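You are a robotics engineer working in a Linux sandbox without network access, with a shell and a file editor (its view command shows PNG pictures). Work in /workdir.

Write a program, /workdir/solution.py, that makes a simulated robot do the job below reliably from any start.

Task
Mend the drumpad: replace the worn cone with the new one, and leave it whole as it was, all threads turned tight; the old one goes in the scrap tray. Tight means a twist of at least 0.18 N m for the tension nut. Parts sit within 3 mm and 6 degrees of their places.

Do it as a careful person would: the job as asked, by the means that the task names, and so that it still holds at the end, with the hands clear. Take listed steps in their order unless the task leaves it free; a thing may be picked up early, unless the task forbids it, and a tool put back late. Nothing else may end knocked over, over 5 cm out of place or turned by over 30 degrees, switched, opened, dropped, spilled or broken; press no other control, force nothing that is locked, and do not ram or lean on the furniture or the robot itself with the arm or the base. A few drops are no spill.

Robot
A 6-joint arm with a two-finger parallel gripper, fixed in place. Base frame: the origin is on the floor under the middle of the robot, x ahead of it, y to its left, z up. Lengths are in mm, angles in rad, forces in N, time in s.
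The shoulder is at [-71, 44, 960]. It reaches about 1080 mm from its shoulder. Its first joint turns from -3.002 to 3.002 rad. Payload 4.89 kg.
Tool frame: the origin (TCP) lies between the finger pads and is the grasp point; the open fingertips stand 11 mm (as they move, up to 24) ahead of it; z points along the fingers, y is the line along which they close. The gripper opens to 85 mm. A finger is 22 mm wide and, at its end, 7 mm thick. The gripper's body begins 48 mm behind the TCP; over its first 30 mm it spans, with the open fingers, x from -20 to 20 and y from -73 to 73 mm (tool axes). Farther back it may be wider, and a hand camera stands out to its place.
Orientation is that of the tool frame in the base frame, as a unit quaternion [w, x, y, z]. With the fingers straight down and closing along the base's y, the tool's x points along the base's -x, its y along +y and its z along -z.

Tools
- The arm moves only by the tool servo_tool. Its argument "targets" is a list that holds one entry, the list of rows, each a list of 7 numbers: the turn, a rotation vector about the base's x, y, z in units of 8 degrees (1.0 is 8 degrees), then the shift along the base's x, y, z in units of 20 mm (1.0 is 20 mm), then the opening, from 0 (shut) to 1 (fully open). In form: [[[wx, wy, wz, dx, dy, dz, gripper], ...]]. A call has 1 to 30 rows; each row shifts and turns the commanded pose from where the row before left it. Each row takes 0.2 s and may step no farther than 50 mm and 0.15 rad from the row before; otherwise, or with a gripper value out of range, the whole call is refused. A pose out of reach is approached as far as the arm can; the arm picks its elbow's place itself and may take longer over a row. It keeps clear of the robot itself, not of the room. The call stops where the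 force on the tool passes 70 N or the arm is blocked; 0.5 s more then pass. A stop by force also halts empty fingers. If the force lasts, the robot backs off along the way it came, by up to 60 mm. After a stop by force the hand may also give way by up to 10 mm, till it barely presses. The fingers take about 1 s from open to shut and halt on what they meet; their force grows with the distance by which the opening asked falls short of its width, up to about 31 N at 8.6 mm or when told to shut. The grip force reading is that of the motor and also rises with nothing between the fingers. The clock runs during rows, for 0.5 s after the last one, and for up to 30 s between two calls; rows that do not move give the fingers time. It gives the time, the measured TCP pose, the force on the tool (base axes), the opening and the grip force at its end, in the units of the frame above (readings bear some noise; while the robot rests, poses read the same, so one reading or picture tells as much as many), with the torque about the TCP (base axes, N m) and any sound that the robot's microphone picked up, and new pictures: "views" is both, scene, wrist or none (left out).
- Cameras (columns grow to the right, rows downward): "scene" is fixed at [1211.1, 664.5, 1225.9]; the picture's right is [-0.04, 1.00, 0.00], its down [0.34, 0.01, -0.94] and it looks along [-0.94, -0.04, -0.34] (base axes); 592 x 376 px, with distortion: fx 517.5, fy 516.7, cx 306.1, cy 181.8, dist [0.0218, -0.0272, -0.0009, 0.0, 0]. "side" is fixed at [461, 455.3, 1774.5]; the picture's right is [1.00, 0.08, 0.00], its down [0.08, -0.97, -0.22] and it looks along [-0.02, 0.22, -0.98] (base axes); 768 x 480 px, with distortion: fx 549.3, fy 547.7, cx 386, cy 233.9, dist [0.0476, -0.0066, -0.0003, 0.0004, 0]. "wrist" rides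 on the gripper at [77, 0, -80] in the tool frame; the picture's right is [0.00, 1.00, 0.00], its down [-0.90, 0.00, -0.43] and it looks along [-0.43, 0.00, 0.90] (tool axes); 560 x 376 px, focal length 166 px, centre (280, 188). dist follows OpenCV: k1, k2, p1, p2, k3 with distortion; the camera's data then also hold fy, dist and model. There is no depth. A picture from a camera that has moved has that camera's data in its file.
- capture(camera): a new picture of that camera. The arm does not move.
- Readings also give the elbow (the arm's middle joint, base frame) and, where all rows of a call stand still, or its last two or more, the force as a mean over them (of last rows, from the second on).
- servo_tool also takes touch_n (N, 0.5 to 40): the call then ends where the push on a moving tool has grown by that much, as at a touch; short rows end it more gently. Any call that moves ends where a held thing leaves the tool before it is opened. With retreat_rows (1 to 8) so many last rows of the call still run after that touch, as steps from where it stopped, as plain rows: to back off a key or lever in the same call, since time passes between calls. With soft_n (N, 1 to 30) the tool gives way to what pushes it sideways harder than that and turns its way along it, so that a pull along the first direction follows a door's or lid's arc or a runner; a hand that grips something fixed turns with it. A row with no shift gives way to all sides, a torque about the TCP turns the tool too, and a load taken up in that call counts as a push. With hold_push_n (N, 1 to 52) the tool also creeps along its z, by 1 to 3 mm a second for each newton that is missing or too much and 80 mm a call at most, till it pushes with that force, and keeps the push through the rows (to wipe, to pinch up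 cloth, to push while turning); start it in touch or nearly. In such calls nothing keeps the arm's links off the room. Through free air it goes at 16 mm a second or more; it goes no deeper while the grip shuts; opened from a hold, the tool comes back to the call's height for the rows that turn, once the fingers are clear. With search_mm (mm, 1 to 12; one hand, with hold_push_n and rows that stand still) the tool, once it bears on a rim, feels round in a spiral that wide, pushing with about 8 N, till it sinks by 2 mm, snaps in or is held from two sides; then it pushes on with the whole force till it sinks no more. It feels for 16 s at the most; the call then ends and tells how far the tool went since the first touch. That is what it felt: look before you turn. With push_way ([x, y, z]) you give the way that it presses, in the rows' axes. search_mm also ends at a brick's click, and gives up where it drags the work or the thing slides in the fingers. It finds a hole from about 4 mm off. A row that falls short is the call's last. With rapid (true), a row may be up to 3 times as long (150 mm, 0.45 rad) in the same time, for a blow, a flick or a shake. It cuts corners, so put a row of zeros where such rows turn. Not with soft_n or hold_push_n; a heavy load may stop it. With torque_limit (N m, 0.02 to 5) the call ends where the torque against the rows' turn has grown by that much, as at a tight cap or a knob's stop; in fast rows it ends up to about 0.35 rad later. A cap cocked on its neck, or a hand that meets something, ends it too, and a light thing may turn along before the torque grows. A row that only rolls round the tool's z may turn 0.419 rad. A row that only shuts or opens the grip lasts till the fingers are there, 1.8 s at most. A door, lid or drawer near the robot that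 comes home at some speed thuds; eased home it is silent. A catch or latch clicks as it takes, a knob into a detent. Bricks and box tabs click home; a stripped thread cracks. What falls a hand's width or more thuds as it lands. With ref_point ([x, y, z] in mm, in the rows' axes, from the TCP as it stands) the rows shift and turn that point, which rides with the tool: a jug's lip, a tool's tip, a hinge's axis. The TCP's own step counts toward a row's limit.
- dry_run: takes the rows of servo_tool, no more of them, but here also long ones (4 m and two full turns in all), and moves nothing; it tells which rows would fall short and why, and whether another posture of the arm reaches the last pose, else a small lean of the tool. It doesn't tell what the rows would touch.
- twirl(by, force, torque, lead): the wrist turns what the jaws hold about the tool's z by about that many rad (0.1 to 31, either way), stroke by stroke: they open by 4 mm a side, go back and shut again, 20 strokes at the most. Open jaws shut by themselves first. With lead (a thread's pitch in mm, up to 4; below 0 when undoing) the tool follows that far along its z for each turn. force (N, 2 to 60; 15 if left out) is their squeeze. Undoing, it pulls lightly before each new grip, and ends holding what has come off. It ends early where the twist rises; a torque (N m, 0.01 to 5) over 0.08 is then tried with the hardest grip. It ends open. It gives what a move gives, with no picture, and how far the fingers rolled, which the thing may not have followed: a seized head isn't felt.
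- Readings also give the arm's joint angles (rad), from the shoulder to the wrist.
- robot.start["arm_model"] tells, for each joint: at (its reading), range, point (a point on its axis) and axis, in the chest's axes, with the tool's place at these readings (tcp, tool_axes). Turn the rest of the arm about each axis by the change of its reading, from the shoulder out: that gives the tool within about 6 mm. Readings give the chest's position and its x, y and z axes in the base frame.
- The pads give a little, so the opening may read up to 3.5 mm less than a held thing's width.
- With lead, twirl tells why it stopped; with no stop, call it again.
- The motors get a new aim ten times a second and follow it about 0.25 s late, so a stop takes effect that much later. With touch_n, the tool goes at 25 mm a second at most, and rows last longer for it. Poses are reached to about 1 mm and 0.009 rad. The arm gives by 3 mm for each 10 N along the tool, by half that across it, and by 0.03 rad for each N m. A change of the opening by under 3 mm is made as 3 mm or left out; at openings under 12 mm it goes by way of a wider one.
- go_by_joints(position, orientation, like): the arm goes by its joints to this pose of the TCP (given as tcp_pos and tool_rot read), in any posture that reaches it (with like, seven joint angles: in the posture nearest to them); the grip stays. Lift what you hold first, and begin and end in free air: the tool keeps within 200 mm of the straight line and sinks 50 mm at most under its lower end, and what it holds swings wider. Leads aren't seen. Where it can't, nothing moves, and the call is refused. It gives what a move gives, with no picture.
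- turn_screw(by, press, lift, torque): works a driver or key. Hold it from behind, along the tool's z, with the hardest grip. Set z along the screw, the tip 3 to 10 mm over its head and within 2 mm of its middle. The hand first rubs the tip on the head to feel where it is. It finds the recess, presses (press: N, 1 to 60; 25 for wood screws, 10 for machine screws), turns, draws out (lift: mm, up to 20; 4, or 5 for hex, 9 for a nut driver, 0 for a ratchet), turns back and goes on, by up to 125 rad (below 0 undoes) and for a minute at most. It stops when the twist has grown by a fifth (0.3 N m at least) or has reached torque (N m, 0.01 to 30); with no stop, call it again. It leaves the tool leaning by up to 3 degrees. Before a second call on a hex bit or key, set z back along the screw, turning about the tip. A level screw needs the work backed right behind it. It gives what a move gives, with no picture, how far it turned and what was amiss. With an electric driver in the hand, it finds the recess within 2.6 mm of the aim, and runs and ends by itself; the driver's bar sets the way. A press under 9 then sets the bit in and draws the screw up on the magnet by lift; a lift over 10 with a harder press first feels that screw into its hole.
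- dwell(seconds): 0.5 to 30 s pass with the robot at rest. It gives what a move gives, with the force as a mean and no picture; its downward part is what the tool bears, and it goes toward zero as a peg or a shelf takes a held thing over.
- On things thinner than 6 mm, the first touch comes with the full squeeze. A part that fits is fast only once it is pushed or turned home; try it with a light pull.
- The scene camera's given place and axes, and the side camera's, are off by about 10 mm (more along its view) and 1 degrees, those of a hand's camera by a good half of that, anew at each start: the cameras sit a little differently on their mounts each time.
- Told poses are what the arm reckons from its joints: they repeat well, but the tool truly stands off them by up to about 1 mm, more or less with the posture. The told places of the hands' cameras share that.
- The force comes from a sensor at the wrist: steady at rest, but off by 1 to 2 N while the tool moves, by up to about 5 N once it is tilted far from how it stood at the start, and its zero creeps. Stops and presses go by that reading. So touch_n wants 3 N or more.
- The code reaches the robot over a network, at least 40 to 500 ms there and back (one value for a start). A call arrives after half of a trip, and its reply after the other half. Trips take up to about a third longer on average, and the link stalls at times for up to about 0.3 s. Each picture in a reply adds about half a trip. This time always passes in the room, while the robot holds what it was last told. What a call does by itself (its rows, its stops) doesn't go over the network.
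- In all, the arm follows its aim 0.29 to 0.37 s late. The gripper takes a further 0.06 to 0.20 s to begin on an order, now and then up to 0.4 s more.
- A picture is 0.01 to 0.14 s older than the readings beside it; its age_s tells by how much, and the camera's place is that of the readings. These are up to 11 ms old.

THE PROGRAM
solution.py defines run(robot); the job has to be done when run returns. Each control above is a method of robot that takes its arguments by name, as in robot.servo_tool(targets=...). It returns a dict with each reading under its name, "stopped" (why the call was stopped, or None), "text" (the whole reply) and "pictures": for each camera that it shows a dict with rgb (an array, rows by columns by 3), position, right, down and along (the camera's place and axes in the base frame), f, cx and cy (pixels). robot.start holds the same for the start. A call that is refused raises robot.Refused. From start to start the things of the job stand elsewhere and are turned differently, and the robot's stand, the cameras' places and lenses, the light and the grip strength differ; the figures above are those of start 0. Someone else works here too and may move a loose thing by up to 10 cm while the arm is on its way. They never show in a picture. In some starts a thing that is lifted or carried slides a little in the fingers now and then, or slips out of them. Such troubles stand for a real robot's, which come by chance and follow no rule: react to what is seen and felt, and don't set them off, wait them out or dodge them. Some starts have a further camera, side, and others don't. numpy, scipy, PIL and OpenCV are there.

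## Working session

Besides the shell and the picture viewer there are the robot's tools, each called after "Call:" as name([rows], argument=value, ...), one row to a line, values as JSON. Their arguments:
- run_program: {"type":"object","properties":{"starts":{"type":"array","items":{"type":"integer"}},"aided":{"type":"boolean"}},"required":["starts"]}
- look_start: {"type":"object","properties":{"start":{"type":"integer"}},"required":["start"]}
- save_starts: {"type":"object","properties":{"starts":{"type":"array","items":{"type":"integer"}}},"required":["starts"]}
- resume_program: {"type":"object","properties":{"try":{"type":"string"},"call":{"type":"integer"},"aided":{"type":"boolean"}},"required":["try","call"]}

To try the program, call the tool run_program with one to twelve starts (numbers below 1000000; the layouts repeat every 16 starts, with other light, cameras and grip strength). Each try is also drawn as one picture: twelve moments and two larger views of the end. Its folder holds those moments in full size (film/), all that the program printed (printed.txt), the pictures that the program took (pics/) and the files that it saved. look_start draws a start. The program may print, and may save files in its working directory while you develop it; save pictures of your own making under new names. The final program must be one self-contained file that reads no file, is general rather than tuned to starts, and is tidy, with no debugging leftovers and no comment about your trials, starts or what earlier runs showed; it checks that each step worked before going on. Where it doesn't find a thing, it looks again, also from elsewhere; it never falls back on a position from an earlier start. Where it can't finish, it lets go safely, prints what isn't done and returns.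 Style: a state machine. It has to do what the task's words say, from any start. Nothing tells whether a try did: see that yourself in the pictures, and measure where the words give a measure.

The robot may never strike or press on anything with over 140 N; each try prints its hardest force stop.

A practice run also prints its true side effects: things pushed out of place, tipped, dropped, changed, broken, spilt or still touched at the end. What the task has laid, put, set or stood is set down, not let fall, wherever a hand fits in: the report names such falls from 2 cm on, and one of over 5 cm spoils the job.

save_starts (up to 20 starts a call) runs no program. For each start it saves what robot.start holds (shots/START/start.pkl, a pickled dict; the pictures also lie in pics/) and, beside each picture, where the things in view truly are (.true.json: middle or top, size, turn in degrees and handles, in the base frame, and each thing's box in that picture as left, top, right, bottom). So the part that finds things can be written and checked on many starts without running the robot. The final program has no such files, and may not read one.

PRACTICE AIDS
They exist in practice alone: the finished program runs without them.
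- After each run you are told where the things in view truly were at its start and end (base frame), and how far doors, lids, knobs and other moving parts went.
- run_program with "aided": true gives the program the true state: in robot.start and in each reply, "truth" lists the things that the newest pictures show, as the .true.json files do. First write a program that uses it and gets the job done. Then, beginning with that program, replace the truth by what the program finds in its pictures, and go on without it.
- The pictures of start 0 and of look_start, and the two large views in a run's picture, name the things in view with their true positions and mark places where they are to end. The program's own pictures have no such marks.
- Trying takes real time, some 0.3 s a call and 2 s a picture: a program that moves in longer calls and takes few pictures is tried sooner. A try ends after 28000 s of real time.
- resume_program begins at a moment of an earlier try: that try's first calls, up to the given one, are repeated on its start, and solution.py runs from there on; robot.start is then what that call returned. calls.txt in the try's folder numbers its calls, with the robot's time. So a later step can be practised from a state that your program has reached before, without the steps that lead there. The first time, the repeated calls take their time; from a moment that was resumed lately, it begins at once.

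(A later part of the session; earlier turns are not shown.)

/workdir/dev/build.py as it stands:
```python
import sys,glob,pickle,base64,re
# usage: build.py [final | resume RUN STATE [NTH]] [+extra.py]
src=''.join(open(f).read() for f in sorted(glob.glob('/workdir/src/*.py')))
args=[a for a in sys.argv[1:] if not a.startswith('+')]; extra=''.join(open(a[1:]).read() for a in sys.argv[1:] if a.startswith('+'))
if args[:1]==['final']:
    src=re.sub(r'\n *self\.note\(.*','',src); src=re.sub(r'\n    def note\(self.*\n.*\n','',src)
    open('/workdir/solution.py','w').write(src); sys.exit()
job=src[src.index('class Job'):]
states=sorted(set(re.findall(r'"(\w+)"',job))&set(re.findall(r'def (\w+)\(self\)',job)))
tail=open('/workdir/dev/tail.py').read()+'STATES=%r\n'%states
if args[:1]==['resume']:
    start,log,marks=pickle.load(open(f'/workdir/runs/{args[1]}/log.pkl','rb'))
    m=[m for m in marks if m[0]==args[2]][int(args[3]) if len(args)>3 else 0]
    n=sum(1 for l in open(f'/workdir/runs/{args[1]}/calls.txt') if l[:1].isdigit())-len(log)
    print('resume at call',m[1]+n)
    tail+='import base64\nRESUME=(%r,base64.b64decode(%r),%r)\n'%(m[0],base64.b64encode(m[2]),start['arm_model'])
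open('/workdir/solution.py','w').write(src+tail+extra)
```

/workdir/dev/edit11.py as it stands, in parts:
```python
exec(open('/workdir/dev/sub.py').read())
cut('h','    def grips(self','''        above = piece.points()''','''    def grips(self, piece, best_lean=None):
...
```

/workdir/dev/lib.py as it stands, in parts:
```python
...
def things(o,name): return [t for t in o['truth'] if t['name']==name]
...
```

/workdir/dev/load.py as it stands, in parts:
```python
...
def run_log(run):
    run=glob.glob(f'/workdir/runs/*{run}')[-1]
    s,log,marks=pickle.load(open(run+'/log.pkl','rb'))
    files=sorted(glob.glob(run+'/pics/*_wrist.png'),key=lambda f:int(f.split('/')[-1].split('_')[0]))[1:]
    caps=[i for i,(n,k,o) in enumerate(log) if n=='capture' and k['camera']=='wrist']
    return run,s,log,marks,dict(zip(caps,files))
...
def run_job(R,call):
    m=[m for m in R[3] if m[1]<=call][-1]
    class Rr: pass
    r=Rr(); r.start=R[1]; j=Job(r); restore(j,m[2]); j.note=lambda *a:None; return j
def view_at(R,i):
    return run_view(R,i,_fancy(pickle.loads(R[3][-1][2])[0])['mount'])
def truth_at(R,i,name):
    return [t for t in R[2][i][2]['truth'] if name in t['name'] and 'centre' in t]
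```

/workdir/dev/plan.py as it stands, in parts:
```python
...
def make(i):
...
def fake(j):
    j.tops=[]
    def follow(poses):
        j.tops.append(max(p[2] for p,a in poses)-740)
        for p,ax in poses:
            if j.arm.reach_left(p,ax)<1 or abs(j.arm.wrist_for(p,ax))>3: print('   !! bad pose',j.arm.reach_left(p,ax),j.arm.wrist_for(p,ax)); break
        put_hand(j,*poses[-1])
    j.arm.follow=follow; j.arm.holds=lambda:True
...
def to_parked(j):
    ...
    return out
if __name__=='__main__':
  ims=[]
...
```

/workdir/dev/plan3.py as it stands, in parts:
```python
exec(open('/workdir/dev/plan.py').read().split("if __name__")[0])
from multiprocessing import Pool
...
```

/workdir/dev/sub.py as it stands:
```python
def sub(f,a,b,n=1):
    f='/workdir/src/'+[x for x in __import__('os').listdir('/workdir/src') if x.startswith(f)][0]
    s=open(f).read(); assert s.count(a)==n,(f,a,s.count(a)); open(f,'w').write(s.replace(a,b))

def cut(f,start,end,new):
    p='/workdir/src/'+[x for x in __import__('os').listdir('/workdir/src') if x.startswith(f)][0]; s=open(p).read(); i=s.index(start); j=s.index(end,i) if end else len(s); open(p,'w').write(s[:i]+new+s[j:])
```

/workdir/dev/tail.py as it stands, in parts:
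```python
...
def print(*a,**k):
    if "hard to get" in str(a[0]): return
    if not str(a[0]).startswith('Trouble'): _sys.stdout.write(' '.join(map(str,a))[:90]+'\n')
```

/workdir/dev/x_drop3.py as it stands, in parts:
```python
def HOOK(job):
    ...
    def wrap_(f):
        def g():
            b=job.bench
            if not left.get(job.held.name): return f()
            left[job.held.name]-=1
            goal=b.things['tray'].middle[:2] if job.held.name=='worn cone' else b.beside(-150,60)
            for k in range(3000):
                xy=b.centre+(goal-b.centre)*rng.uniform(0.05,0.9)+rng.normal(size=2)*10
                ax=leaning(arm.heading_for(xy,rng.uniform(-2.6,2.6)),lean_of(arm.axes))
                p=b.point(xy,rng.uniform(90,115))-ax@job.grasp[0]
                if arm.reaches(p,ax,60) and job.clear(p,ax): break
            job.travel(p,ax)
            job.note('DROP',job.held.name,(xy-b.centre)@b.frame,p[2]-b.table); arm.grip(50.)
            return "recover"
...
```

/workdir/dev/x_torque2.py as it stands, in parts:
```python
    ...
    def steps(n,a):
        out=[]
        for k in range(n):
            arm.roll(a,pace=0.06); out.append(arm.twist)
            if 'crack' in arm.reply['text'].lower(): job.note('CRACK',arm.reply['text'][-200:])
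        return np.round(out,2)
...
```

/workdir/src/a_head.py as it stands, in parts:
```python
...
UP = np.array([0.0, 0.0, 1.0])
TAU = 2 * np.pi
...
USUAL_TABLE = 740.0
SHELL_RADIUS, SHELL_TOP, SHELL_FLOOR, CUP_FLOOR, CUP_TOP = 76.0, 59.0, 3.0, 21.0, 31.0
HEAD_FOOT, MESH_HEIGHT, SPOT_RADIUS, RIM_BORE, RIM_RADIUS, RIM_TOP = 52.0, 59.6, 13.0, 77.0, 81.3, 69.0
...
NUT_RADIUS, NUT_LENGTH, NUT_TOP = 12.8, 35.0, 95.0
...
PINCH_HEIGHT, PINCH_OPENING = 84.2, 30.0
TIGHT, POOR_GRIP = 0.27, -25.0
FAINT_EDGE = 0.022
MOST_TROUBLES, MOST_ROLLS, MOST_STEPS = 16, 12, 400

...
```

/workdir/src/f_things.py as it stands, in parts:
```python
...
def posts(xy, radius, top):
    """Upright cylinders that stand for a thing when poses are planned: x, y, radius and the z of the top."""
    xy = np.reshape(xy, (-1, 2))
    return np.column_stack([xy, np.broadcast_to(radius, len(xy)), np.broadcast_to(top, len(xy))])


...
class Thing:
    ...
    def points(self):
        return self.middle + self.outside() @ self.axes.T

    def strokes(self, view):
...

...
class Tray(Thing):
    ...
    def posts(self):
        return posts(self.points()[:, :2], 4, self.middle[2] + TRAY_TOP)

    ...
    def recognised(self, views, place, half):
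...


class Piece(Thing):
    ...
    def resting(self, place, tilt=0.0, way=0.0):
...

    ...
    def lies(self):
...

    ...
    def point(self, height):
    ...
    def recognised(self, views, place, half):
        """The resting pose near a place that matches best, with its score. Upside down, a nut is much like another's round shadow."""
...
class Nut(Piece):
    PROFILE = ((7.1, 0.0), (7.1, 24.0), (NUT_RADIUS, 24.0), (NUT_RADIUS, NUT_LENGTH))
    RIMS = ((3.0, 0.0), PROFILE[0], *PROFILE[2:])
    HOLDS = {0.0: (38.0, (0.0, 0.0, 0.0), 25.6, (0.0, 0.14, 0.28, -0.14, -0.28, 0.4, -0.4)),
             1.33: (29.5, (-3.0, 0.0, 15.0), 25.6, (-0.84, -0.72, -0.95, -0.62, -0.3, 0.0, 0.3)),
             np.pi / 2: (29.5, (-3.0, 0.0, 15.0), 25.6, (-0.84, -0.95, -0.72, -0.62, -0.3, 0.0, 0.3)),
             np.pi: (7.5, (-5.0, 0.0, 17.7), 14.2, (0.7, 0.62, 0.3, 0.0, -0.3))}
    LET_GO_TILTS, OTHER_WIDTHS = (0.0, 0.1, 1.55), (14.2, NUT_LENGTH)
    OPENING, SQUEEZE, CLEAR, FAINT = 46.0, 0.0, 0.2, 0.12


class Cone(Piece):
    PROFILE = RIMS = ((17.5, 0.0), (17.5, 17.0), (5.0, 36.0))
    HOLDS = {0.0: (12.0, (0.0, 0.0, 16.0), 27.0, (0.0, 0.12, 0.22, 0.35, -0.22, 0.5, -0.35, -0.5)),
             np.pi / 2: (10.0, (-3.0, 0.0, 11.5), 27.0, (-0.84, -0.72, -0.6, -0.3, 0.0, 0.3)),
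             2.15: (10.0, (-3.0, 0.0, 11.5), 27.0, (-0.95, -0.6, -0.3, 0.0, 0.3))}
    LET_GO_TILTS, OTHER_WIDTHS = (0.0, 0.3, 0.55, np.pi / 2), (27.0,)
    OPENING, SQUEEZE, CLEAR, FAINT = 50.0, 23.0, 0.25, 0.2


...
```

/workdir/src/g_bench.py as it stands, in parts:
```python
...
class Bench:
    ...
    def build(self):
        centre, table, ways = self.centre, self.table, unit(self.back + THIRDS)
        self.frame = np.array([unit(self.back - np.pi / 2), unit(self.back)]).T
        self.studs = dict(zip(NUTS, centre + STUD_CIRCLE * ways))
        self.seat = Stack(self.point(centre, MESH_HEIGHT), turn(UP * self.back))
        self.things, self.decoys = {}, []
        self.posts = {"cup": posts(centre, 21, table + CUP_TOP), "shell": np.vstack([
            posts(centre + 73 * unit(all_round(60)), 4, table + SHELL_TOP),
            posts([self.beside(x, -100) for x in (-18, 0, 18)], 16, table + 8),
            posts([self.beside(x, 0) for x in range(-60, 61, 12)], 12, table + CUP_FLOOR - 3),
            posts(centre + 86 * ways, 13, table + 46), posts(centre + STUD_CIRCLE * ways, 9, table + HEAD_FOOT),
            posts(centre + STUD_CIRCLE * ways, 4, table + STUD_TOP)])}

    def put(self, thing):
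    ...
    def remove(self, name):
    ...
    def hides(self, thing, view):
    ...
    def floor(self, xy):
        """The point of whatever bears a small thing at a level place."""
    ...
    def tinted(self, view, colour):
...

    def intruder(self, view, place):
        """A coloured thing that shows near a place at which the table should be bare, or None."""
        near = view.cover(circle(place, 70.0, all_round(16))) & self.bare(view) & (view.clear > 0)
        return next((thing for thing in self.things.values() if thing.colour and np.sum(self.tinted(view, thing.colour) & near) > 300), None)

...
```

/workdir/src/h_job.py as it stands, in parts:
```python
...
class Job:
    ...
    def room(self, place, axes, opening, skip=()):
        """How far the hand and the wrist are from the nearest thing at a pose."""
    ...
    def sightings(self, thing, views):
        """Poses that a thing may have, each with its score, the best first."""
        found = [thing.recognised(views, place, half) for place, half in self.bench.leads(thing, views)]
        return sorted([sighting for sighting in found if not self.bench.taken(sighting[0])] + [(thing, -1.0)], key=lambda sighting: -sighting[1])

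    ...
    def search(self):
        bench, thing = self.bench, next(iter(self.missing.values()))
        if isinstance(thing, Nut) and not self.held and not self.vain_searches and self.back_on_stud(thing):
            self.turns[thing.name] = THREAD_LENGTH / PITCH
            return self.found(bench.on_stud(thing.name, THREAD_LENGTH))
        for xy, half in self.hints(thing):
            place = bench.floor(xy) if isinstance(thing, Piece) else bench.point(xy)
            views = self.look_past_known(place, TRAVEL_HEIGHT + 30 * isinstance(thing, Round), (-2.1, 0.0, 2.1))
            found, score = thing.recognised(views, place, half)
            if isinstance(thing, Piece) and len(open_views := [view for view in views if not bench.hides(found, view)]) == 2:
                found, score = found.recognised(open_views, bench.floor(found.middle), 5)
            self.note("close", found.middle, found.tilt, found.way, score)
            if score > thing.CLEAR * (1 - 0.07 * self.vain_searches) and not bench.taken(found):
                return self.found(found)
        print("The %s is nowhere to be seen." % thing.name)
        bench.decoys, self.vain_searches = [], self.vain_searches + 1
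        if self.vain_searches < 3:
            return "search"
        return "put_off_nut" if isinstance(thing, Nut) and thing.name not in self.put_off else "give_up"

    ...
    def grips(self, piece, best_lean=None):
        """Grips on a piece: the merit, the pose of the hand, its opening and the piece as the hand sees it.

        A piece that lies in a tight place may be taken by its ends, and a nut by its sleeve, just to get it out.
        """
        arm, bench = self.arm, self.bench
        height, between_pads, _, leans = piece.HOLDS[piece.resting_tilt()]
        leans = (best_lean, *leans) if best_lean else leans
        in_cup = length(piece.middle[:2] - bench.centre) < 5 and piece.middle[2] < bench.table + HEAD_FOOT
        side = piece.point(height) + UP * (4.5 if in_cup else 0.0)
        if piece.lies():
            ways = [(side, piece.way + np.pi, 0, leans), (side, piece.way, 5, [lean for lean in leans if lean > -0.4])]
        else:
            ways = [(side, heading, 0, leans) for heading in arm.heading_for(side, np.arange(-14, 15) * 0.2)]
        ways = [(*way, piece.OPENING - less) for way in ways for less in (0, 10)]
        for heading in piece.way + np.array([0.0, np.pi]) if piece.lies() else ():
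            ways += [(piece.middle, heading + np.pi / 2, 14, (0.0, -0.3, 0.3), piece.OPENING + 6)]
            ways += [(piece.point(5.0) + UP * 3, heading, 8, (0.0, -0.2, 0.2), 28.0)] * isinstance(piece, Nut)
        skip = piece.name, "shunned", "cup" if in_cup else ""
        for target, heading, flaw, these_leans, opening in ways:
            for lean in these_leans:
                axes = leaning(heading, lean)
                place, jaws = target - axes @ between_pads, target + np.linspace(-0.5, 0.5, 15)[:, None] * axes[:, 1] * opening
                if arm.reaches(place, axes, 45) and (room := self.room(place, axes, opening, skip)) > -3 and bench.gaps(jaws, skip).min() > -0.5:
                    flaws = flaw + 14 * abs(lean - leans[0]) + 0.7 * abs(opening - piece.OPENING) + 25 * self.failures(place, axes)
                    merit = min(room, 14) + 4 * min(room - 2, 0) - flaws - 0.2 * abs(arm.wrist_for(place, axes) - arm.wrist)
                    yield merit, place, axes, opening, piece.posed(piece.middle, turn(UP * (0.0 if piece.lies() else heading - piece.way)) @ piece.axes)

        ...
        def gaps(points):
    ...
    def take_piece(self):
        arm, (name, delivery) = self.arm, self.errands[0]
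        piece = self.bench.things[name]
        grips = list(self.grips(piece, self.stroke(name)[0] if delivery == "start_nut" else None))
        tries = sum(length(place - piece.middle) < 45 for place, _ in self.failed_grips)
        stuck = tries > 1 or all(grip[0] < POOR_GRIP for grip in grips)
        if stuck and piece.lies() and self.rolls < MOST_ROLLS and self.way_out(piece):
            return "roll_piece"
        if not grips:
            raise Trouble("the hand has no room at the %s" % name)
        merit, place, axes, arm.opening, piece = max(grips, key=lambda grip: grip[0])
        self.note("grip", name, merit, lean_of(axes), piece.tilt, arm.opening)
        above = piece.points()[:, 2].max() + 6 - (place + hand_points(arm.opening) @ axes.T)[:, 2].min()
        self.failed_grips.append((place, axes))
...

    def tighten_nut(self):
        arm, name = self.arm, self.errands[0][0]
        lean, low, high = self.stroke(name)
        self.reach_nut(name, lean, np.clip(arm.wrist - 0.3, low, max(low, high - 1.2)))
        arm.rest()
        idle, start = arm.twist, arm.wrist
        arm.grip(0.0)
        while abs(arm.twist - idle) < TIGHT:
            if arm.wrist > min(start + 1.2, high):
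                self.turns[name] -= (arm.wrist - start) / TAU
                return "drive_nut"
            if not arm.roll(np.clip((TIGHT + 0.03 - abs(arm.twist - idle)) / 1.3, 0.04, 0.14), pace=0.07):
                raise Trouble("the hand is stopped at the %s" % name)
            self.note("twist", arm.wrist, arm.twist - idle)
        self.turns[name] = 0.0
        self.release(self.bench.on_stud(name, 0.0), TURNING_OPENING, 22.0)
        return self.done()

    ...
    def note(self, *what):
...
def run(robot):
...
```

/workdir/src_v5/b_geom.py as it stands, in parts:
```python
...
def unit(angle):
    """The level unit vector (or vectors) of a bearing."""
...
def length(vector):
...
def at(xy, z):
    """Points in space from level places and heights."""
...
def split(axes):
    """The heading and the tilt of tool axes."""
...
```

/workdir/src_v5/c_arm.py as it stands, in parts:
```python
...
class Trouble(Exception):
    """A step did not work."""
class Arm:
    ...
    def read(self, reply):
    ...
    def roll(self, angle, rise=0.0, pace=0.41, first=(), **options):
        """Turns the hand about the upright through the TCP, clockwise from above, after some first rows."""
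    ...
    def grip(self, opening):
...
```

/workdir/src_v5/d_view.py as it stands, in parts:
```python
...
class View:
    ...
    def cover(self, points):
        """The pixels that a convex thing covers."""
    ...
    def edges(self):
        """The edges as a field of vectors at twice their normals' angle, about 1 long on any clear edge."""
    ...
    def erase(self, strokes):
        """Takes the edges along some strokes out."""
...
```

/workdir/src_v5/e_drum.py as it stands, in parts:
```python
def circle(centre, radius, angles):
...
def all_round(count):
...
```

View /workdir/v/a.png

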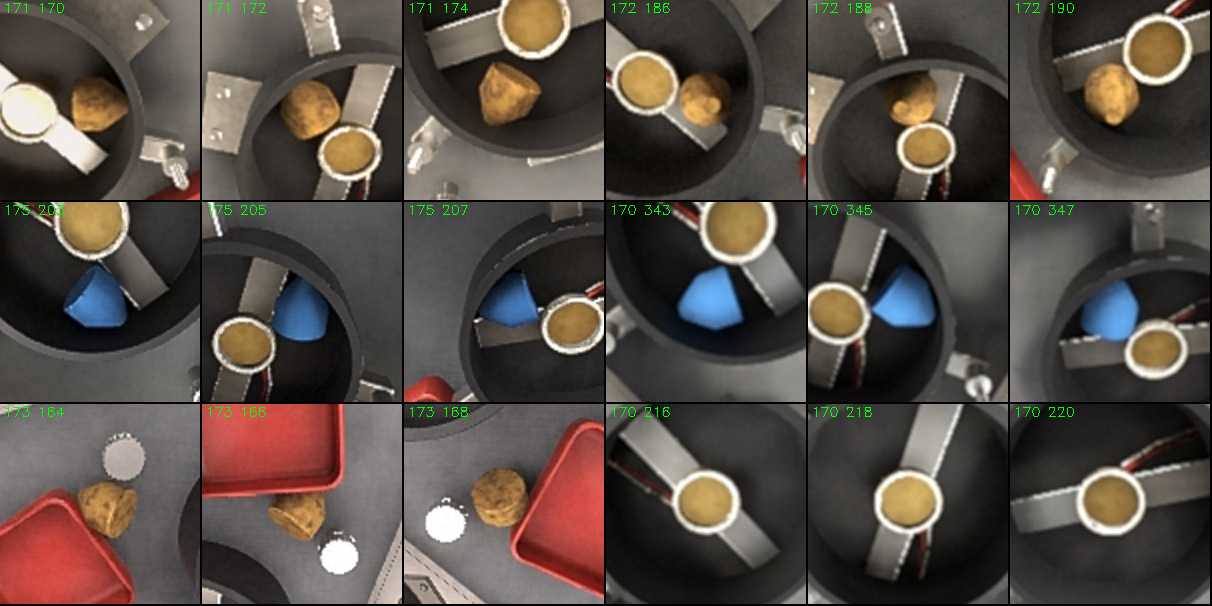

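```bash
cd /workdir; cp -r src src_v6; cat > dev/c1.py <<'E'
exec(open('/workdir/dev/load.py').read())
import re,sys
from multiprocessing import Pool
def one(run):
    try:
        R=run_log(run.split('/')[-1]); b=run_job(R,len(R[2])).bench; b.cast
    except Exception as e: return None
    out=[]
    piezo=circle(b.point(b.centre,CUP_FLOOR),17,all_round(16))
    def fill(v,c):
        m=v.cover(c.points())&~v.cover(piezo)&(v.clear>0)
        return b.tinted(v,c.colour)[m].mean() if m.sum()>20 else np.nan
    marks=R[3]
    for k,m in enumerate(marks[:-1]):
        caps=[i for i in sorted(R[4]) if m[1]<=i<marks[k+1][1]]
        if not caps: continue
        j=run_job(R,m[1]); name=j.errands[0][0] if j.errands else ''
        if m[0]=='take_piece' and 'cone' in name and name in j.bench.things:
            c=j.bench.things[name]; out.append((name[0]+('C' if length(c.middle[:2]-b.centre)<6 else 't'),fill(view_at(R,caps[0]),c)))
        if m[0]=='scrap_cone' and len(caps)>1:
            c=run_job(R,marks[k+1][1]).bench.things.get('worn cone')
            if c: out.append(('wT',fill(view_at(R,caps[-1]),c)))
    return run[-12:]+' '+' '.join('%s%.2f'%o for o in out)
runs=[r for r in sorted(glob.glob('/workdir/runs/0*')) if int(r.split('/')[-1][:3]) in (20,21,22,23,24,25,26,27)]
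with Pool(6) as p:
    L=[l for l in p.map(one,runs) if l]
vals={}
for l in L:
    for k,v in re.findall(r' ([wn][CtT])([\d.]+)',l): vals.setdefault(k,[]).append(float(v))
for k,v in vals.items(): print(k,len(v),np.sort(v)[:16],np.median(v))
print('\n'.join(l for l in L if l[:3]=='027'))
E
nproc; python dev/c1.py
```

```text
2
nt 30 [0.   0.88 0.88 0.9  0.94 0.96 0.96 0.96 0.96 0.97 0.97 0.97 0.97 0.97 0.97 0.97] 0.97
wC 18 [0.86 0.87 0.88 0.88 0.88 0.9  0.9  0.92 0.92 0.92 0.93 0.94 0.94 0.95 0.95 0.95] 0.92
wT 12 [0.43 0.51 0.51 0.54 0.55 0.57 0.61 0.66 0.67 0.75 0.76 0.79] 0.59
wt 3 [0.88 0.92 0.94] 0.92
027_start170 nt0.99 wC0.92 nt0.96 nt0.97
027_start171 wC0.94
027_start172 wC0.92
027_start173 wC0.95 wt0.88 wt0.92 wt0.94 nt0.98
027_start174 wC0.88 nt0.97 nt0.94
027_start175 wC0.95 nt0.98
```

```bash
cd /workdir; cat > /tmp/e.py <<'E'
exec(open('/workdir/dev/sub.py').read())
sub('a','76.0, 59.0, 3.0, 21.0, 31.0','76.0, 59.0, 11.5, 21.0, 31.0')
sub('a','TIGHT, POOR_GRIP = 0.27, -25.0\nFAINT_EDGE = 0.022\n','TIGHT, TIGHT_ENOUGH = 0.34, 0.26\nPOOR_GRIP, FAINT_EDGE = -25.0, 0.022\n')
cut('h','        idle, start = arm.twist, arm.wrist\n','        self.turns[name] = 0.0\n','''        idle, start, twists = arm.twist, arm.wrist, [0.0]
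        arm.grip(0.0)
        while twists[-1] < TIGHT and arm.wrist < min(start + 1.2, high):
            if not arm.roll(np.clip((TIGHT + 0.03 - twists[-1]) / 1.3, 0.04, 0.14), pace=0.07):
                raise Trouble("the hand is stopped at the %s" % name)
            twists.append(idle - arm.twist)
        self.note("twist", arm.wrist - start, idle, np.array(twists), arm.squeeze)
        if twists[-1] < TIGHT and np.sum(np.greater(twists, TIGHT_ENOUGH)) < 3:
            self.turns[name] -= (arm.wrist - start) / TAU
            return "drive_nut"
''')
sub('h','''    def tighten_nut(self):
''','''    def tighten_nut(self):
        """Turns a seated nut on in small steps. Where the fingers slip before the full twist, a lasting lesser one will do."""
''')
sub('g','''            posts(centre + 73 * unit(all_round(60)), 4, table + SHELL_TOP),
''','''            posts(centre + 73 * unit(all_round(60)), 4, table + SHELL_TOP), posts(centre, 70, table + SHELL_FLOOR),
''')
sub('g','''    def intruder(self, view, place):''','''    def recognise(self, thing, views, place, half, rises=(0.0,)):
        """A thing's pose near a place, with its score. A cone may be propped up, and its colour counts, apart from the sensor's in the cup."""
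        if not isinstance(thing, Cone):
            return thing.recognised(views, place, half)
        sensor, options = circle(self.point(self.centre, CUP_FLOOR), 17.0, all_round(16)), []
        for rise in rises:
            cone, score = thing.recognised(views, place + UP * rise, half)
            tints = np.hstack([self.tinted(view, cone.colour)[view.cover(cone.points()) & ~view.cover(sensor)] for view in views])
            options.append((cone, score / 2 + tints.sum() / (len(tints) + 20) / 4 - rise / 400))
        return max(options, key=lambda option: option[1])

    def intruder(self, view, place):''')
sub('h','found = [thing.recognised(views, place, half) for place','found = [self.bench.recognise(thing, views, place, half) for place')
sub('h','''            found, score = thing.recognised(views, place, half)
            if isinstance(thing, Piece) and''','''            found, score = bench.recognise(thing, views, place, half, (0.0, 6.0, 12.0, 19.0))
            if isinstance(thing, Nut) and''')
sub('f','''    LET_GO_TILTS, OTHER_WIDTHS = (0.0, 0.1, 1.55), (14.2, NUT_LENGTH)
''','''    LET_GO_TILTS, OTHER_WIDTHS, OTHER_TURNS = (0.0, 0.1, 1.55), (14.2, NUT_LENGTH), np.array([-1, 1]) * np.pi / 2
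''')
sub('f','''    LET_GO_TILTS, OTHER_WIDTHS = (0.0, 0.3, 0.55, np.pi / 2), (27.0,)
''','''    LET_GO_TILTS, OTHER_WIDTHS, OTHER_TURNS = (0.0, 0.3, 0.55, np.pi / 2), (27.0,), all_round(20)
''')
sub('f','(0.0, 0.12, 0.22, 0.35, -0.22, 0.5, -0.35, -0.5)','(0.0, 0.12, 0.22, 0.35, -0.22, 0.5, -0.35, -0.5, 0.65, -0.65)')
cut('h','        for heading in piece.way + np.array([0.0, np.pi]) if piece.lies() else ():','        skip = piece.name, "shunned"','''        if piece.lies():
            ways += [(at(piece.middle, side[2]), piece.way + change, 14, (0.0, -0.3, 0.3, -0.55, 0.55), piece.OPENING + more)
                     for change in piece.OTHER_TURNS for more in (6, -2)]
        if piece.lies() and isinstance(piece, Nut):
            ways += [(piece.point(5.0) + UP * 3, piece.way + change, 8, (0.0, -0.2, 0.2), 28.0) for change in (0.0, np.pi)]
''')
E
python /tmp/e.py; grep -n "OTHER_TURNS" src/*.py | wc -l
cat > dev/c2.py <<'E'
exec(open('/workdir/dev/load.py').read())
import re,sys
for run in sorted(glob.glob('/workdir/runs/027*')):
    R=run_log(run.split('/')[-1]); k=0
    for l in open(run+'/notes.txt'):
        if ' close ' in l and k<7:
            n=int(re.search(r'#(\d+)',l).group(1)); p=np.array(re.search(r'\[(.*?)\]',l).group(1).split(),float)
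            j=run_job(R,n-1); b=j.bench; thing=next(iter(j.missing.values()))
            if not isinstance(thing,Cone): continue
            k+=1; idx=[i for i in sorted(R[4]) if i<n][-3:]; views=[view_at(R,i) for i in idx]
            for view, t in product(views, b.things.values()):
                if isinstance(t, Nut): view.edges[view.cover(t.points())] = 0.0
                if not (isinstance(t, Cone) and b.hides(t, view)): view.erase(t.strokes(view))
            t0=time.time(); f,s=b.recognise(thing,views,b.floor(p),15,(0.,6.,12.,19.))
            t=sum([truth_at(R,i,thing.name) for i in idx],[])
            print(run[-3:],n,thing.name,f.middle,'%.0f %.2f'%(np.degrees(f.tilt),s),t and (t[0]['centre'],t[0]['tilt']),'%.1fs'%(time.time()-t0))
E
python dev/c2.py
```

```text
3
170 221 worn cone [330.02 822.7  778.4 ] 0 0.22 ([249.0, 627.0, 761.0], 90) 1.1s
170 237 worn cone [249.27 626.7  760.9 ] 90 0.46 ([249.0, 627.0, 761.0], 90) 1.1s
170 266 new cone [262.02 742.95 753.5 ] 123 0.47 ([262.0, 745.0, 754.0], 126) 1.2s
170 281 new cone [252.81 740.32 753.5 ] 123 0.52 ([252.0, 742.0, 754.0], 125) 1.2s
170 328 new cone [147.77 720.45 757.4 ] 0 0.53 ([148.0, 721.0, 758.0], 0) 1.1s
170 348 new cone [281.52 833.95 768.4 ] 90 0.46 ([281.0, 834.0, 769.0], 90) 1.2s
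170 363 new cone [285.52 836.95 768.4 ] 90 0.45 ([286.0, 837.0, 769.0], 90) 1.2s
171 175 worn cone [299.58 665.74 769.4 ] 90 0.42 ([301.0, 666.0, 769.0], 90) 1.1s
171 181 worn cone [293.5 716.3 779.4] 0 0.22 ([301.0, 666.0, 769.0], 90) 1.2s
171 196 worn cone [299.33 664.24 766.  ] 123 0.43 ([301.0, 665.0, 768.0], 113) 1.2s
171 202 worn cone [293.33 716.99 779.4 ] 0 0.21 ([301.0, 665.0, 768.0], 113) 1.2s
171 225 worn cone [299.83 664.49 766.  ] 123 0.43 ([301.0, 665.0, 768.0], 113) 1.2s
171 231 worn cone [ 39.08 525.24 754.5 ] 123 0.30 ([301.0, 665.0, 768.0], 113) 1.2s
171 241 worn cone [300.33 664.24 766.  ] 123 0.45 ([301.0, 665.0, 768.0], 113) 1.1s
172 170 worn cone [364.43 788.73 785.4 ] 0 0.20 ([354.0, 747.0, 773.0], 15) 1.1s
172 191 worn cone [357.68 744.23 766.  ] 123 0.36 ([354.0, 747.0, 773.0], 15) 1.2s
172 197 worn cone [111.68 585.98 763.9 ] 90 0.28 ([354.0, 747.0, 773.0], 15) 1.2s
172 207 worn cone [783.68 922.98 769.9 ] 90 0.23 ([354.0, 747.0, 773.0], 15) 0.9s
172 213 worn cone [352.93 748.73 775.9 ] 0 0.34 ([354.0, 747.0, 773.0], 15) 1.2s
172 223 worn cone [782.18 872.48 766.5 ] 123 0.29 ([354.0, 747.0, 773.0], 15) 1.0s
172 229 worn cone [175.93 535.48 757.9 ] 90 0.25 ([354.0, 747.0, 773.0], 15) 1.1s
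173 169 worn cone [274.36 635.96 753.9 ] 123 0.42 ([275.0, 635.0, 754.0], 125) 1.1s
173 184 worn cone [274.11 637.46 753.9 ] 123 0.44 ([275.0, 636.0, 754.0], 126) 1.1s
173 200 worn cone [275.28 631.88 753.9 ] 123 0.43 ([276.0, 631.0, 754.0], 125) 1.1s
173 215 worn cone [271.36 623.71 753.9 ] 123 0.43 ([272.0, 622.0, 754.0], 125) 1.1s
173 230 worn cone [262.36 618.21 757.9 ] 123 0.38 ([263.0, 617.0, 754.0], 125) 1.1s
173 246 worn cone [405.36 682.71 774.9 ] 123 0.16 ([251.0, 617.0, 754.0], 125) 1.1s
173 252 worn cone [ 91.86 523.21 765.9 ] 123 0.28 ([251.0, 617.0, 754.0], 125) 1.1s
174 171 worn cone [ 353.32 -775.42  784.5 ] 90 0.36 ([354.0, -776.0, 781.0], 82) 1.1s
174 193 worn cone [ 333.54 -609.46  758.1 ] 123 0.49 ([334.0, -610.0, 758.0], 125) 1.1s
174 219 new cone [ 387.29 -629.96  754.1 ] 123 0.52 ([389.0, -630.0, 754.0], 125) 1.1s
174 234 new cone [ 390.28 -640.82  754.1 ] 123 0.53 ([392.0, -641.0, 754.0], 125) 1.2s
174 255 new cone [ 389.53 -640.57  754.1 ] 123 0.52 ([392.0, -641.0, 754.0], 125) 1.1s
174 297 new cone [ 211.29 -552.46  758.  ] 0 0.59 ([212.0, -553.0, 758.0], 0) 1.1s
174 316 new cone [ 400.27 -621.32  758.  ] 0 0.57 ([401.0, -621.0, 758.0], 0) 1.1s
175 166 worn cone [631.5  277.03 762.8 ] 0 0.40 ([631.0, 277.0, 762.0], 0) 1.1s
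175 190 new cone [765.38 347.4  779.8 ] 0 0.15 ([720.0, 376.0, 769.0], 90) 1.1s
175 208 new cone [728.19 379.74 772.4 ] 123 0.34 ([722.0, 375.0, 769.0], 90) 1.1s
175 214 new cone [765.13 344.9  779.8 ] 0 0.14 ([722.0, 375.0, 769.0], 90) 1.1s
175 238 new cone [721.94 375.49 769.8 ] 90 0.41 ([722.0, 375.0, 769.0], 90) 1.1s
175 248 new cone [721.69 375.49 769.8 ] 90 0.42 ([722.0, 375.0, 769.0], 90) 1.2s
175 258 new cone [722.19 375.24 769.8 ] 90 0.42 ([722.0, 375.0, 769.0], 90) 1.2s
```

```bash
cd /workdir; cat > /tmp/e.py <<'E'
exec(open('/workdir/dev/sub.py').read())
sub('g','score / 2 + tints.sum() / (len(tints) + 20) / 4 - rise / 400','score * min(0.2 + 1.6 * tints.sum() / (len(tints) + 1), 1.0) - rise / 500')
E
python /tmp/e.py; python dev/c2.py | awk '{print}' | cut -c1-90 | grep -E '^(171|172|173 2[45]|174 171|175)'
cat > dev/plan5.py <<'E'
exec(open('/workdir/dev/plan.py').read().split("if __name__")[0])
rng=np.random.default_rng(0); res=[]
for i in range(16):
    j=make(i); b=j.bench; fake(j); to_parked(j); b.remove('worn cone'); out=[]
    for k in range(10):
        tilt=rng.choice([0,np.pi/2,np.pi/2,2.15])
        for _ in range(1000):
            c=Cone('worn cone','ochre').resting(b.point(b.centre+unit(rng.uniform(0,TAU))*rng.uniform(38,53),SHELL_FLOOR),tilt,rng.uniform(0,TAU))
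            p=c.points(); p=p[p[:,2]>b.table+SHELL_FLOOR+2]
            if b.gaps(p,('worn cone',)).min()>-1: break
        b.put(c); t0=time.time(); g=list(j.grips(c)); m=max(g,key=lambda g:g[0]) if g else None
        out.append('%d:%s'%(np.degrees(tilt),'%.0f/%.0f'%(m[0],j.room(m[1],m[2],m[3],('worn cone',))) if m else 'none')); res.append(m[0] if m else -99)
    print(i,' '.join(out),'%.1fs'%(time.time()-t0))
print(np.percentile(res,[5,10,25,50,75]))
E
python dev/plan5.py
```

```text
171 175 worn cone [299.58 665.74 769.4 ] 90 0.39 ([301.0, 666.0, 769.0], 90) 1.2s
171 181 worn cone [293.5 716.3 779.4] 0 0.20 ([301.0, 666.0, 769.0], 90) 1.1s
171 196 worn cone [299.33 664.24 766.  ] 123 0.41 ([301.0, 665.0, 768.0], 113) 1.1s
171 202 worn cone [293.33 716.99 779.4 ] 0 0.19 ([301.0, 665.0, 768.0], 113) 1.1s
171 225 worn cone [299.83 664.49 766.  ] 123 0.41 ([301.0, 665.0, 768.0], 113) 1.1s
171 231 worn cone [ 39.08 525.24 754.5 ] 123 0.14 ([301.0, 665.0, 768.0], 113) 1.1s
171 241 worn cone [300.33 664.24 766.  ] 123 0.45 ([301.0, 665.0, 768.0], 113) 1.1s
172 170 worn cone [364.43 790.73 779.4 ] 0 0.15 ([354.0, 747.0, 773.0], 15) 1.1s
172 191 worn cone [357.68 744.23 766.  ] 123 0.28 ([354.0, 747.0, 773.0], 15) 1.1s
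172 197 worn cone [128.43 582.48 757.9 ] 90 0.16 ([354.0, 747.0, 773.0], 15) 1.2s
172 207 worn cone [783.68 922.98 769.9 ] 90 0.24 ([354.0, 747.0, 773.0], 15) 0.9s
172 213 worn cone [350.43 741.98 766.  ] 123 0.26 ([354.0, 747.0, 773.0], 15) 1.1s
172 223 worn cone [764.68 883.48 757.9 ] 90 0.21 ([354.0, 747.0, 773.0], 15) 0.9s
172 229 worn cone [175.93 535.48 757.9 ] 90 0.16 ([354.0, 747.0, 773.0], 15) 1.1s
173 246 worn cone [405.36 682.71 774.9 ] 123 0.11 ([251.0, 617.0, 754.0], 125) 1.1s
173 252 worn cone [105.61 535.46 757.3 ] 90 0.16 ([251.0, 617.0, 754.0], 125) 1.1s
174 171 worn cone [ 353.32 -775.42  784.5 ] 90 0.30 ([354.0, -776.0, 781.0], 82) 1.1s
175 166 worn cone [631.5  277.03 762.8 ] 0 0.39 ([631.0, 277.0, 762.0], 0) 1.1s
175 190 new cone [765.38 347.4  779.8 ] 0 0.06 ([720.0, 376.0, 769.0], 90) 1.1s
175 208 new cone [728.19 379.74 772.4 ] 123 0.26 ([722.0, 375.0, 769.0], 90) 1.1s
175 214 new cone [765.13 344.9  779.8 ] 0 0.06 ([722.0, 375.0, 769.0], 90) 1.1s
175 238 new cone [721.94 375.49 769.8 ] 90 0.36 ([722.0, 375.0, 769.0], 90) 1.1s
175 248 new cone [721.69 375.49 769.8 ] 90 0.38 ([722.0, 375.0, 769.0], 90) 1.1s
175 258 new cone [722.19 375.24 769.8 ] 90 0.37 ([722.0, 375.0, 769.0], 90) 1.1s
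0 123:-23/2 90:-31/-3 123:-25/0 90:-23/-3 0:-5/1 123:-20/2 90:-33/1 123:-16/5 90:-37/-2 0:-7/1 0.4s
1 123:-28/-3 0:-7/1 90:-29/3 90:-39/-2 90:-29/2 123:-23/2 0:-8/0 90:-30/2 90:-17/-0 0:-9/-0 0.5s
2 123:-16/1 90:-14/-1 123:-18/-2 90:-7/6 0:-0/3 0:-10/2 123:-15/-1 0:-0/2 90:-18/2 123:-16/-2 0.2s
3 90:-17/3 123:-31/3 90:-29/-2 123:-12/2 90:-22/-3 123:-13/2 0:0/3 123:-25/2 90:-29/0 90:-21/2 0.2s
4 90:-29/3 0:-17/-2 90:-29/3 90:-21/1 90:-21/-2 123:-27/1 90:-32/-1 90:-16/4 0:-10/2 90:-15/1 0.2s
5 90:-22/-3 90:-8/5 90:-9/5 123:-30/2 123:-25/2 0:-1/2 90:-40/-2 123:-23/2 90:-22/-2 123:-31/1 0.2s
6 90:-33/1 0:-15/-1 90:-21/-2 90:-34/0 123:-24/2 90:-26/2 90:-16/4 90:-23/1 90:-27/0 123:-32/-2 0.1s
7 90:-41/-1 123:-41/0 0:-0/3 123:-28/-0 0:-10/0 90:-34/0 90:-39/-2 90:-22/1 90:-21/-3 90:-17/3 0.1s
8 123:-25/2 123:-29/-2 90:-29/2 0:-4/1 90:-28/4 90:-19/2 123:-29/0 90:-28/4 90:-28/-3 90:-28/2 0.2s
9 0:0/3 123:-37/-1 123:-26/1 90:-33/1 123:-17/4 90:-27/4 90:-22/-3 90:-20/2 90:-36/-2 90:-10/3 0.2s
10 0:-8/1 90:-21/2 90:-32/-1 0:-14/-0 123:-23/2 90:-10/3 90:-29/2 90:-17/3 90:-14/6 90:-35/0 0.1s
11 123:-31/1 90:-35/-2 0:-12/-0 123:-29/4 90:-7/6 90:-27/0 123:-27/1 0:-0/3 90:-33/0 90:-30/-2 0.2s
12 90:-29/3 0:-7/1 123:-36/0 90:-26/-3 90:-30/-3 0:-11/0 90:-17/2 123:-26/1 90:-39/-2 0:-7/1 0.4s
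13 0:-8/1 90:-23/-3 123:-20/2 123:-26/2 0:-8/1 90:-17/2 123:-25/1 90:-8/6 123:-9/5 90:-21/2 0.2s
14 0:-0/2 0:-2/2 90:-28/4 123:-26/1 90:-17/3 90:-36/-2 123:-25/0 90:-28/4 123:-27/-3 90:-38/-1 0.2s
15 90:-22/1 0:-14/-0 123:-25/2 90:-27/-2 90:-20/-2 90:-24/2 0:-2/2 0:-11/1 90:-9/4 90:-15/5 0.2s
[-36.9  -33.4  -28.94 -22.47 -13.71]
```

```bash
cd /workdir; cat > /tmp/e.py <<'E'
exec(open('/workdir/dev/sub.py').read())
sub('a','TIGHT, TIGHT_ENOUGH = 0.34, 0.26\nPOOR_GRIP, FAINT_EDGE = -25.0, 0.022\n','TIGHT, TIGHT_ENOUGH = 0.34, 0.26\nFAINT_EDGE = 0.022\n')
sub('f','OPENING, SQUEEZE, CLEAR, FAINT = 46.0, 0.0, 0.2, 0.12','OPENING, SQUEEZE, POOR_GRIP, CLEAR, FAINT = 46.0, 0.0, -25.0, 0.2, 0.12')
sub('f','OPENING, SQUEEZE, CLEAR, FAINT = 50.0, 23.0, 0.25, 0.2','OPENING, SQUEEZE, POOR_GRIP, CLEAR, FAINT = 50.0, 23.0, -45.0, 0.25, 0.2')
sub('h','grip[0] < POOR_GRIP','grip[0] < piece.POOR_GRIP')
sub('h','(0.0, -0.3, 0.3, -0.55, 0.55)','(0.0, -0.3, 0.3, -0.5, 0.5, -0.7, 0.7)')
E
python /tmp/e.py; python dev/plan5.py | tail -8; sed -i 's/rng.uniform(0.05,0.9)/(rng.uniform(0.05,0.35) if left[job.held.name] else rng.uniform(0.1,0.9))/' dev/x_drop3.py; python dev/build.py +dev/x_drop3.py
```

```text
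9 0:0/3 123:-35/-1 123:-24/1 90:-33/1 123:-15/4 90:-27/-0 90:-22/-3 90:-17/2 90:-37/-2 90:-10/3 0.2s
10 0:-8/1 90:-21/2 90:-32/-1 0:-14/-0 123:-22/1 90:-10/3 90:-29/2 90:-15/3 90:-13/5 90:-35/0 0.1s
11 123:-31/1 90:-35/-2 0:-12/-0 123:-29/4 90:-7/6 90:-25/0 123:-24/1 0:-0/3 90:-33/0 90:-30/-2 0.2s
12 90:-29/3 0:-7/1 123:-36/0 90:-26/-3 90:-30/-3 0:-11/0 90:-18/2 123:-26/1 90:-40/-2 0:-7/1 0.4s
13 0:-8/1 90:-23/-3 123:-17/2 123:-24/1 0:-8/1 90:-15/3 123:-22/1 90:-8/6 123:-9/5 90:-19/2 0.2s
14 0:-0/2 0:-2/2 90:-28/4 123:-25/1 90:-14/3 90:-35/-2 123:-25/0 90:-28/4 123:-27/-3 90:-38/-1 0.2s
15 90:-19/1 0:-14/-0 123:-25/2 90:-27/-2 90:-20/-2 90:-24/2 0:-2/2 0:-11/1 90:-9/4 90:-13/5 0.2s
[-35.82 -33.4  -28.63 -21.77 -13.39]
```

Call:
run_program(starts=[170,171,172,173,175,179], aided=true)

```text
start 170: the program ran to its end; ended at 2942 s after 1249 calls; force stops 1, the hardest at 74 N; side effects: none; picture: runs/029_start170/film.png
truly, at the start (base frame, mm): new cone middle [483.0, 805.0, 758.0], turned 89.0 degrees; mesh head middle [330.0, 823.0, 800.0], turned 45.0 degrees; drum hoop middle [322.0, 831.0, 806.0], turned 45.0 degrees; tension nut middle [259.0, 894.0, 817.0], turned 45.0 degrees; tension nut middle [304.0, 726.0, 817.0], turned 45.0 degrees; tension nut middle [426.0, 849.0, 817.0], turned 45.0 degrees; scrap tray top [266.0, 615.0, 744.0], turned 26.0 degrees
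truly, at the end (base frame, mm): new cone middle [330.0, 824.0, 779.0], turned 11.0 degrees; mesh head middle [328.0, 823.0, 800.0], turned 45.0 degrees; drum hoop middle [321.0, 832.0, 806.0], turned 45.0 degrees; tension nut middle [259.0, 894.0, 818.0], turned 69.0 degrees; tension nut middle [304.0, 726.0, 818.0], turned -148.0 degrees; tension nut middle [426.0, 849.0, 817.0], turned 168.0 degrees; worn cone middle [266.0, 615.0, 762.0], turned -33.0 degrees; scrap tray top [266.0, 615.0, 744.0], turned 26.0 degrees; scrap tray middle [266.0, 615.0, 755.0], turned 26.0 degrees; leaflet middle [185.0, 1013.0, 873.0], turned 44.0 degrees
The drumpad is mended.

start 171: the program ran to its end; ended at 1562 s after 674 calls; force stops 1, the hardest at 70 N; side effects: none; picture: runs/029_start171/film.png
truly, at the start (base frame, mm): new cone middle [183.0, 721.0, 758.0], turned -37.0 degrees; mesh head middle [294.0, 717.0, 800.0], turned 45.0 degrees; drum hoop middle [286.0, 725.0, 806.0], turned 45.0 degrees; tension nut middle [223.0, 788.0, 817.0], turned 45.0 degrees; tension nut middle [268.0, 620.0, 817.0], turned 45.0 degrees; tension nut middle [391.0, 743.0, 817.0], turned 45.0 degrees; scrap tray top [182.0, 571.0, 744.0], turned -146.0 degrees; scrap tray middle [182.0, 571.0, 755.0], turned -146.0 degrees; leaflet middle [58.0, 836.0, 873.0], turned 46.0 degrees
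truly, at the end (base frame, mm): new cone middle [258.0, 689.0, 775.0], turned 55.0 degrees; mesh head middle [414.0, 867.0, 748.0], turned 105.0 degrees; drum hoop middle [402.0, 865.0, 754.0], turned 105.0 degrees; tension nut middle [133.0, 667.0, 757.0], turned 172.0 degrees; tension nut middle [303.0, 567.0, 757.0], turned 77.0 degrees; tension nut middle [444.0, 707.0, 757.0], turned 106.0 degrees; worn cone middle [183.0, 572.0, 762.0], turned 24.0 degrees; scrap tray top [182.0, 571.0, 744.0], turned -146.0 degrees; scrap tray middle [182.0, 571.0, 755.0], turned -146.0 degrees; leaflet middle [58.0, 836.0, 873.0], turned 46.0 degrees
Not done: new cone: put aside; new cone: seat cone; stack: fit part; third nut: start nut;

start 172: the program ran to its end; ended at 2236 s after 1021 calls; force stops 0; side effects: none; picture: runs/029_start172/film.png
truly, at the start (base frame, mm): new cone middle [175.0, 701.0, 758.0], turned 121.0 degrees; mesh head middle [365.0, 788.0, 800.0], turned 45.0 degrees; drum hoop middle [357.0, 796.0, 806.0], turned 45.0 degrees; tension nut middle [294.0, 858.0, 817.0], turned 45.0 degrees; tension nut middle [339.0, 691.0, 817.0], turned 45.0 degrees; tension nut middle [461.0, 814.0, 817.0], turned 45.0 degrees; scrap tray top [296.0, 611.0, 744.0], turned -36.0 degrees; scrap tray middle [296.0, 611.0, 755.0], turned -36.0 degrees
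truly, at the end (base frame, mm): new cone middle [365.0, 788.0, 779.0], turned 37.0 degrees; mesh head middle [364.0, 787.0, 801.0], turned 45.0 degrees; drum hoop middle [357.0, 796.0, 806.0], turned 45.0 degrees; tension nut middle [294.0, 858.0, 818.0], turned -144.0 degrees; tension nut middle [339.0, 691.0, 818.0], turned -2.0 degrees; tension nut middle [461.0, 814.0, 817.0], turned -37.0 degrees; worn cone middle [298.0, 611.0, 762.0], turned -61.0 degrees; scrap tray top [296.0, 611.0, 744.0], turned -36.0 degrees; scrap tray middle [296.0, 611.0, 755.0], turned -36.0 degrees; leaflet middle [180.0, 986.0, 873.0], turned 42.0 degrees
The third nut binds before its seat and comes off again.
The drumpad is mended.

start 173: the program ran to its end; ended at 1723 s after 744 calls; force stops 0; side effects: none; picture: runs/029_start173/film.png
truly, at the start (base frame, mm): new cone middle [428.0, 538.0, 758.0], turned 43.0 degrees; mesh head middle [400.0, 682.0, 800.0], turned 45.0 degrees; drum hoop middle [392.0, 690.0, 806.0], turned 45.0 degrees; tension nut middle [330.0, 752.0, 817.0], turned 45.0 degrees; tension nut middle [374.0, 585.0, 817.0], turned 45.0 degrees; tension nut middle [497.0, 708.0, 817.0], turned 45.0 degrees; scrap tray top [267.0, 567.0, 744.0], turned 63.0 degrees; leaflet middle [185.0, 784.0, 873.0], turned 45.0 degrees; scrap tray middle [267.0, 567.0, 755.0], turned 63.0 degrees
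truly, at the end (base frame, mm): new cone middle [400.0, 682.0, 779.0], turned 64.0 degrees; mesh head middle [400.0, 682.0, 801.0], turned 73.0 degrees; drum hoop middle [392.0, 689.0, 806.0], turned 45.0 degrees; tension nut middle [330.0, 752.0, 818.0], turned -179.0 degrees; tension nut middle [374.0, 585.0, 818.0], turned -9.0 degrees; tension nut middle [497.0, 708.0, 817.0], turned -163.0 degrees; worn cone middle [277.0, 580.0, 762.0], turned 121.0 degrees; scrap tray top [267.0, 567.0, 744.0], turned 63.0 degrees; scrap tray middle [267.0, 567.0, 755.0], turned 63.0 degrees; leaflet middle [185.0, 784.0, 873.0], turned 45.0 degrees
The drumpad is mended.

start 175: the program ran to its end; ended at 1584 s after 613 calls; force stops 0; side effects: none; picture: runs/029_start175/film.png
truly, at the start (base frame, mm): new cone middle [700.0, 441.0, 758.0], turned -36.0 degrees; mesh head middle [765.0, 349.0, 800.0], turned 0.0 degrees; drum hoop middle [765.0, 360.0, 806.0], turned 0.0 degrees; tension nut middle [765.0, 449.0, 817.0], turned 0.0 degrees; tension nut middle [679.0, 299.0, 817.0], turned 0.0 degrees; tension nut middle [852.0, 299.0, 817.0], turned 0.0 degrees; scrap tray top [630.0, 249.0, 744.0], turned -66.0 degrees; scrap tray middle [630.0, 249.0, 755.0], turned -66.0 degrees
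truly, at the end (base frame, mm): new cone middle [765.0, 349.0, 779.0], turned 53.0 degrees; mesh head middle [764.0, 349.0, 801.0], turned 0.0 degrees; drum hoop middle [766.0, 360.0, 806.0], turned 0.0 degrees; tension nut middle [765.0, 449.0, 818.0], turned 143.0 degrees; tension nut middle [679.0, 299.0, 818.0], turned -47.0 degrees; tension nut middle [852.0, 299.0, 817.0], turned 156.0 degrees; worn cone middle [631.0, 248.0, 762.0], turned -45.0 degrees; scrap tray top [630.0, 249.0, 744.0], turned -66.0 degrees; scrap tray middle [630.0, 249.0, 755.0], turned -66.0 degrees; leaflet middle [687.0, 619.0, 873.0], turned 2.0 degrees
The worn cone is nowhere to be seen.
The drumpad is mended.

start 179: the program ran to its end; ended at 2697 s after 998 calls; force stops 0; side effects: none; picture: runs/029_start179/film.png
truly, at the start (base frame, mm): new cone middle [182.0, 789.0, 758.0], turned 122.0 degrees; mesh head middle [365.0, 788.0, 800.0], turned 45.0 degrees; drum hoop middle [357.0, 796.0, 806.0], turned 45.0 degrees; tension nut middle [294.0, 858.0, 817.0], turned 45.0 degrees; tension nut middle [339.0, 691.0, 817.0], turned 45.0 degrees; tension nut middle [461.0, 814.0, 817.0], turned 45.0 degrees; scrap tray top [276.0, 625.0, 744.0], turned 171.0 degrees; scrap tray middle [276.0, 625.0, 755.0], turned 171.0 degrees
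truly, at the end (base frame, mm): new cone middle [365.0, 788.0, 779.0], turned -175.0 degrees; mesh head middle [365.0, 787.0, 800.0], turned 45.0 degrees; drum hoop middle [358.0, 796.0, 806.0], turned 45.0 degrees; tension nut middle [294.0, 858.0, 817.0], turned -174.0 degrees; tension nut middle [339.0, 691.0, 818.0], turned -124.0 degrees; tension nut middle [461.0, 814.0, 817.0], turned -129.0 degrees; worn cone middle [280.0, 623.0, 762.0], turned -112.0 degrees; scrap tray top [276.0, 625.0, 744.0], turned 171.0 degrees; scrap tray middle [276.0, 625.0, 755.0], turned 171.0 degrees; leaflet middle [137.0, 952.0, 873.0], turned 48.0 degrees
The drumpad is mended.
```

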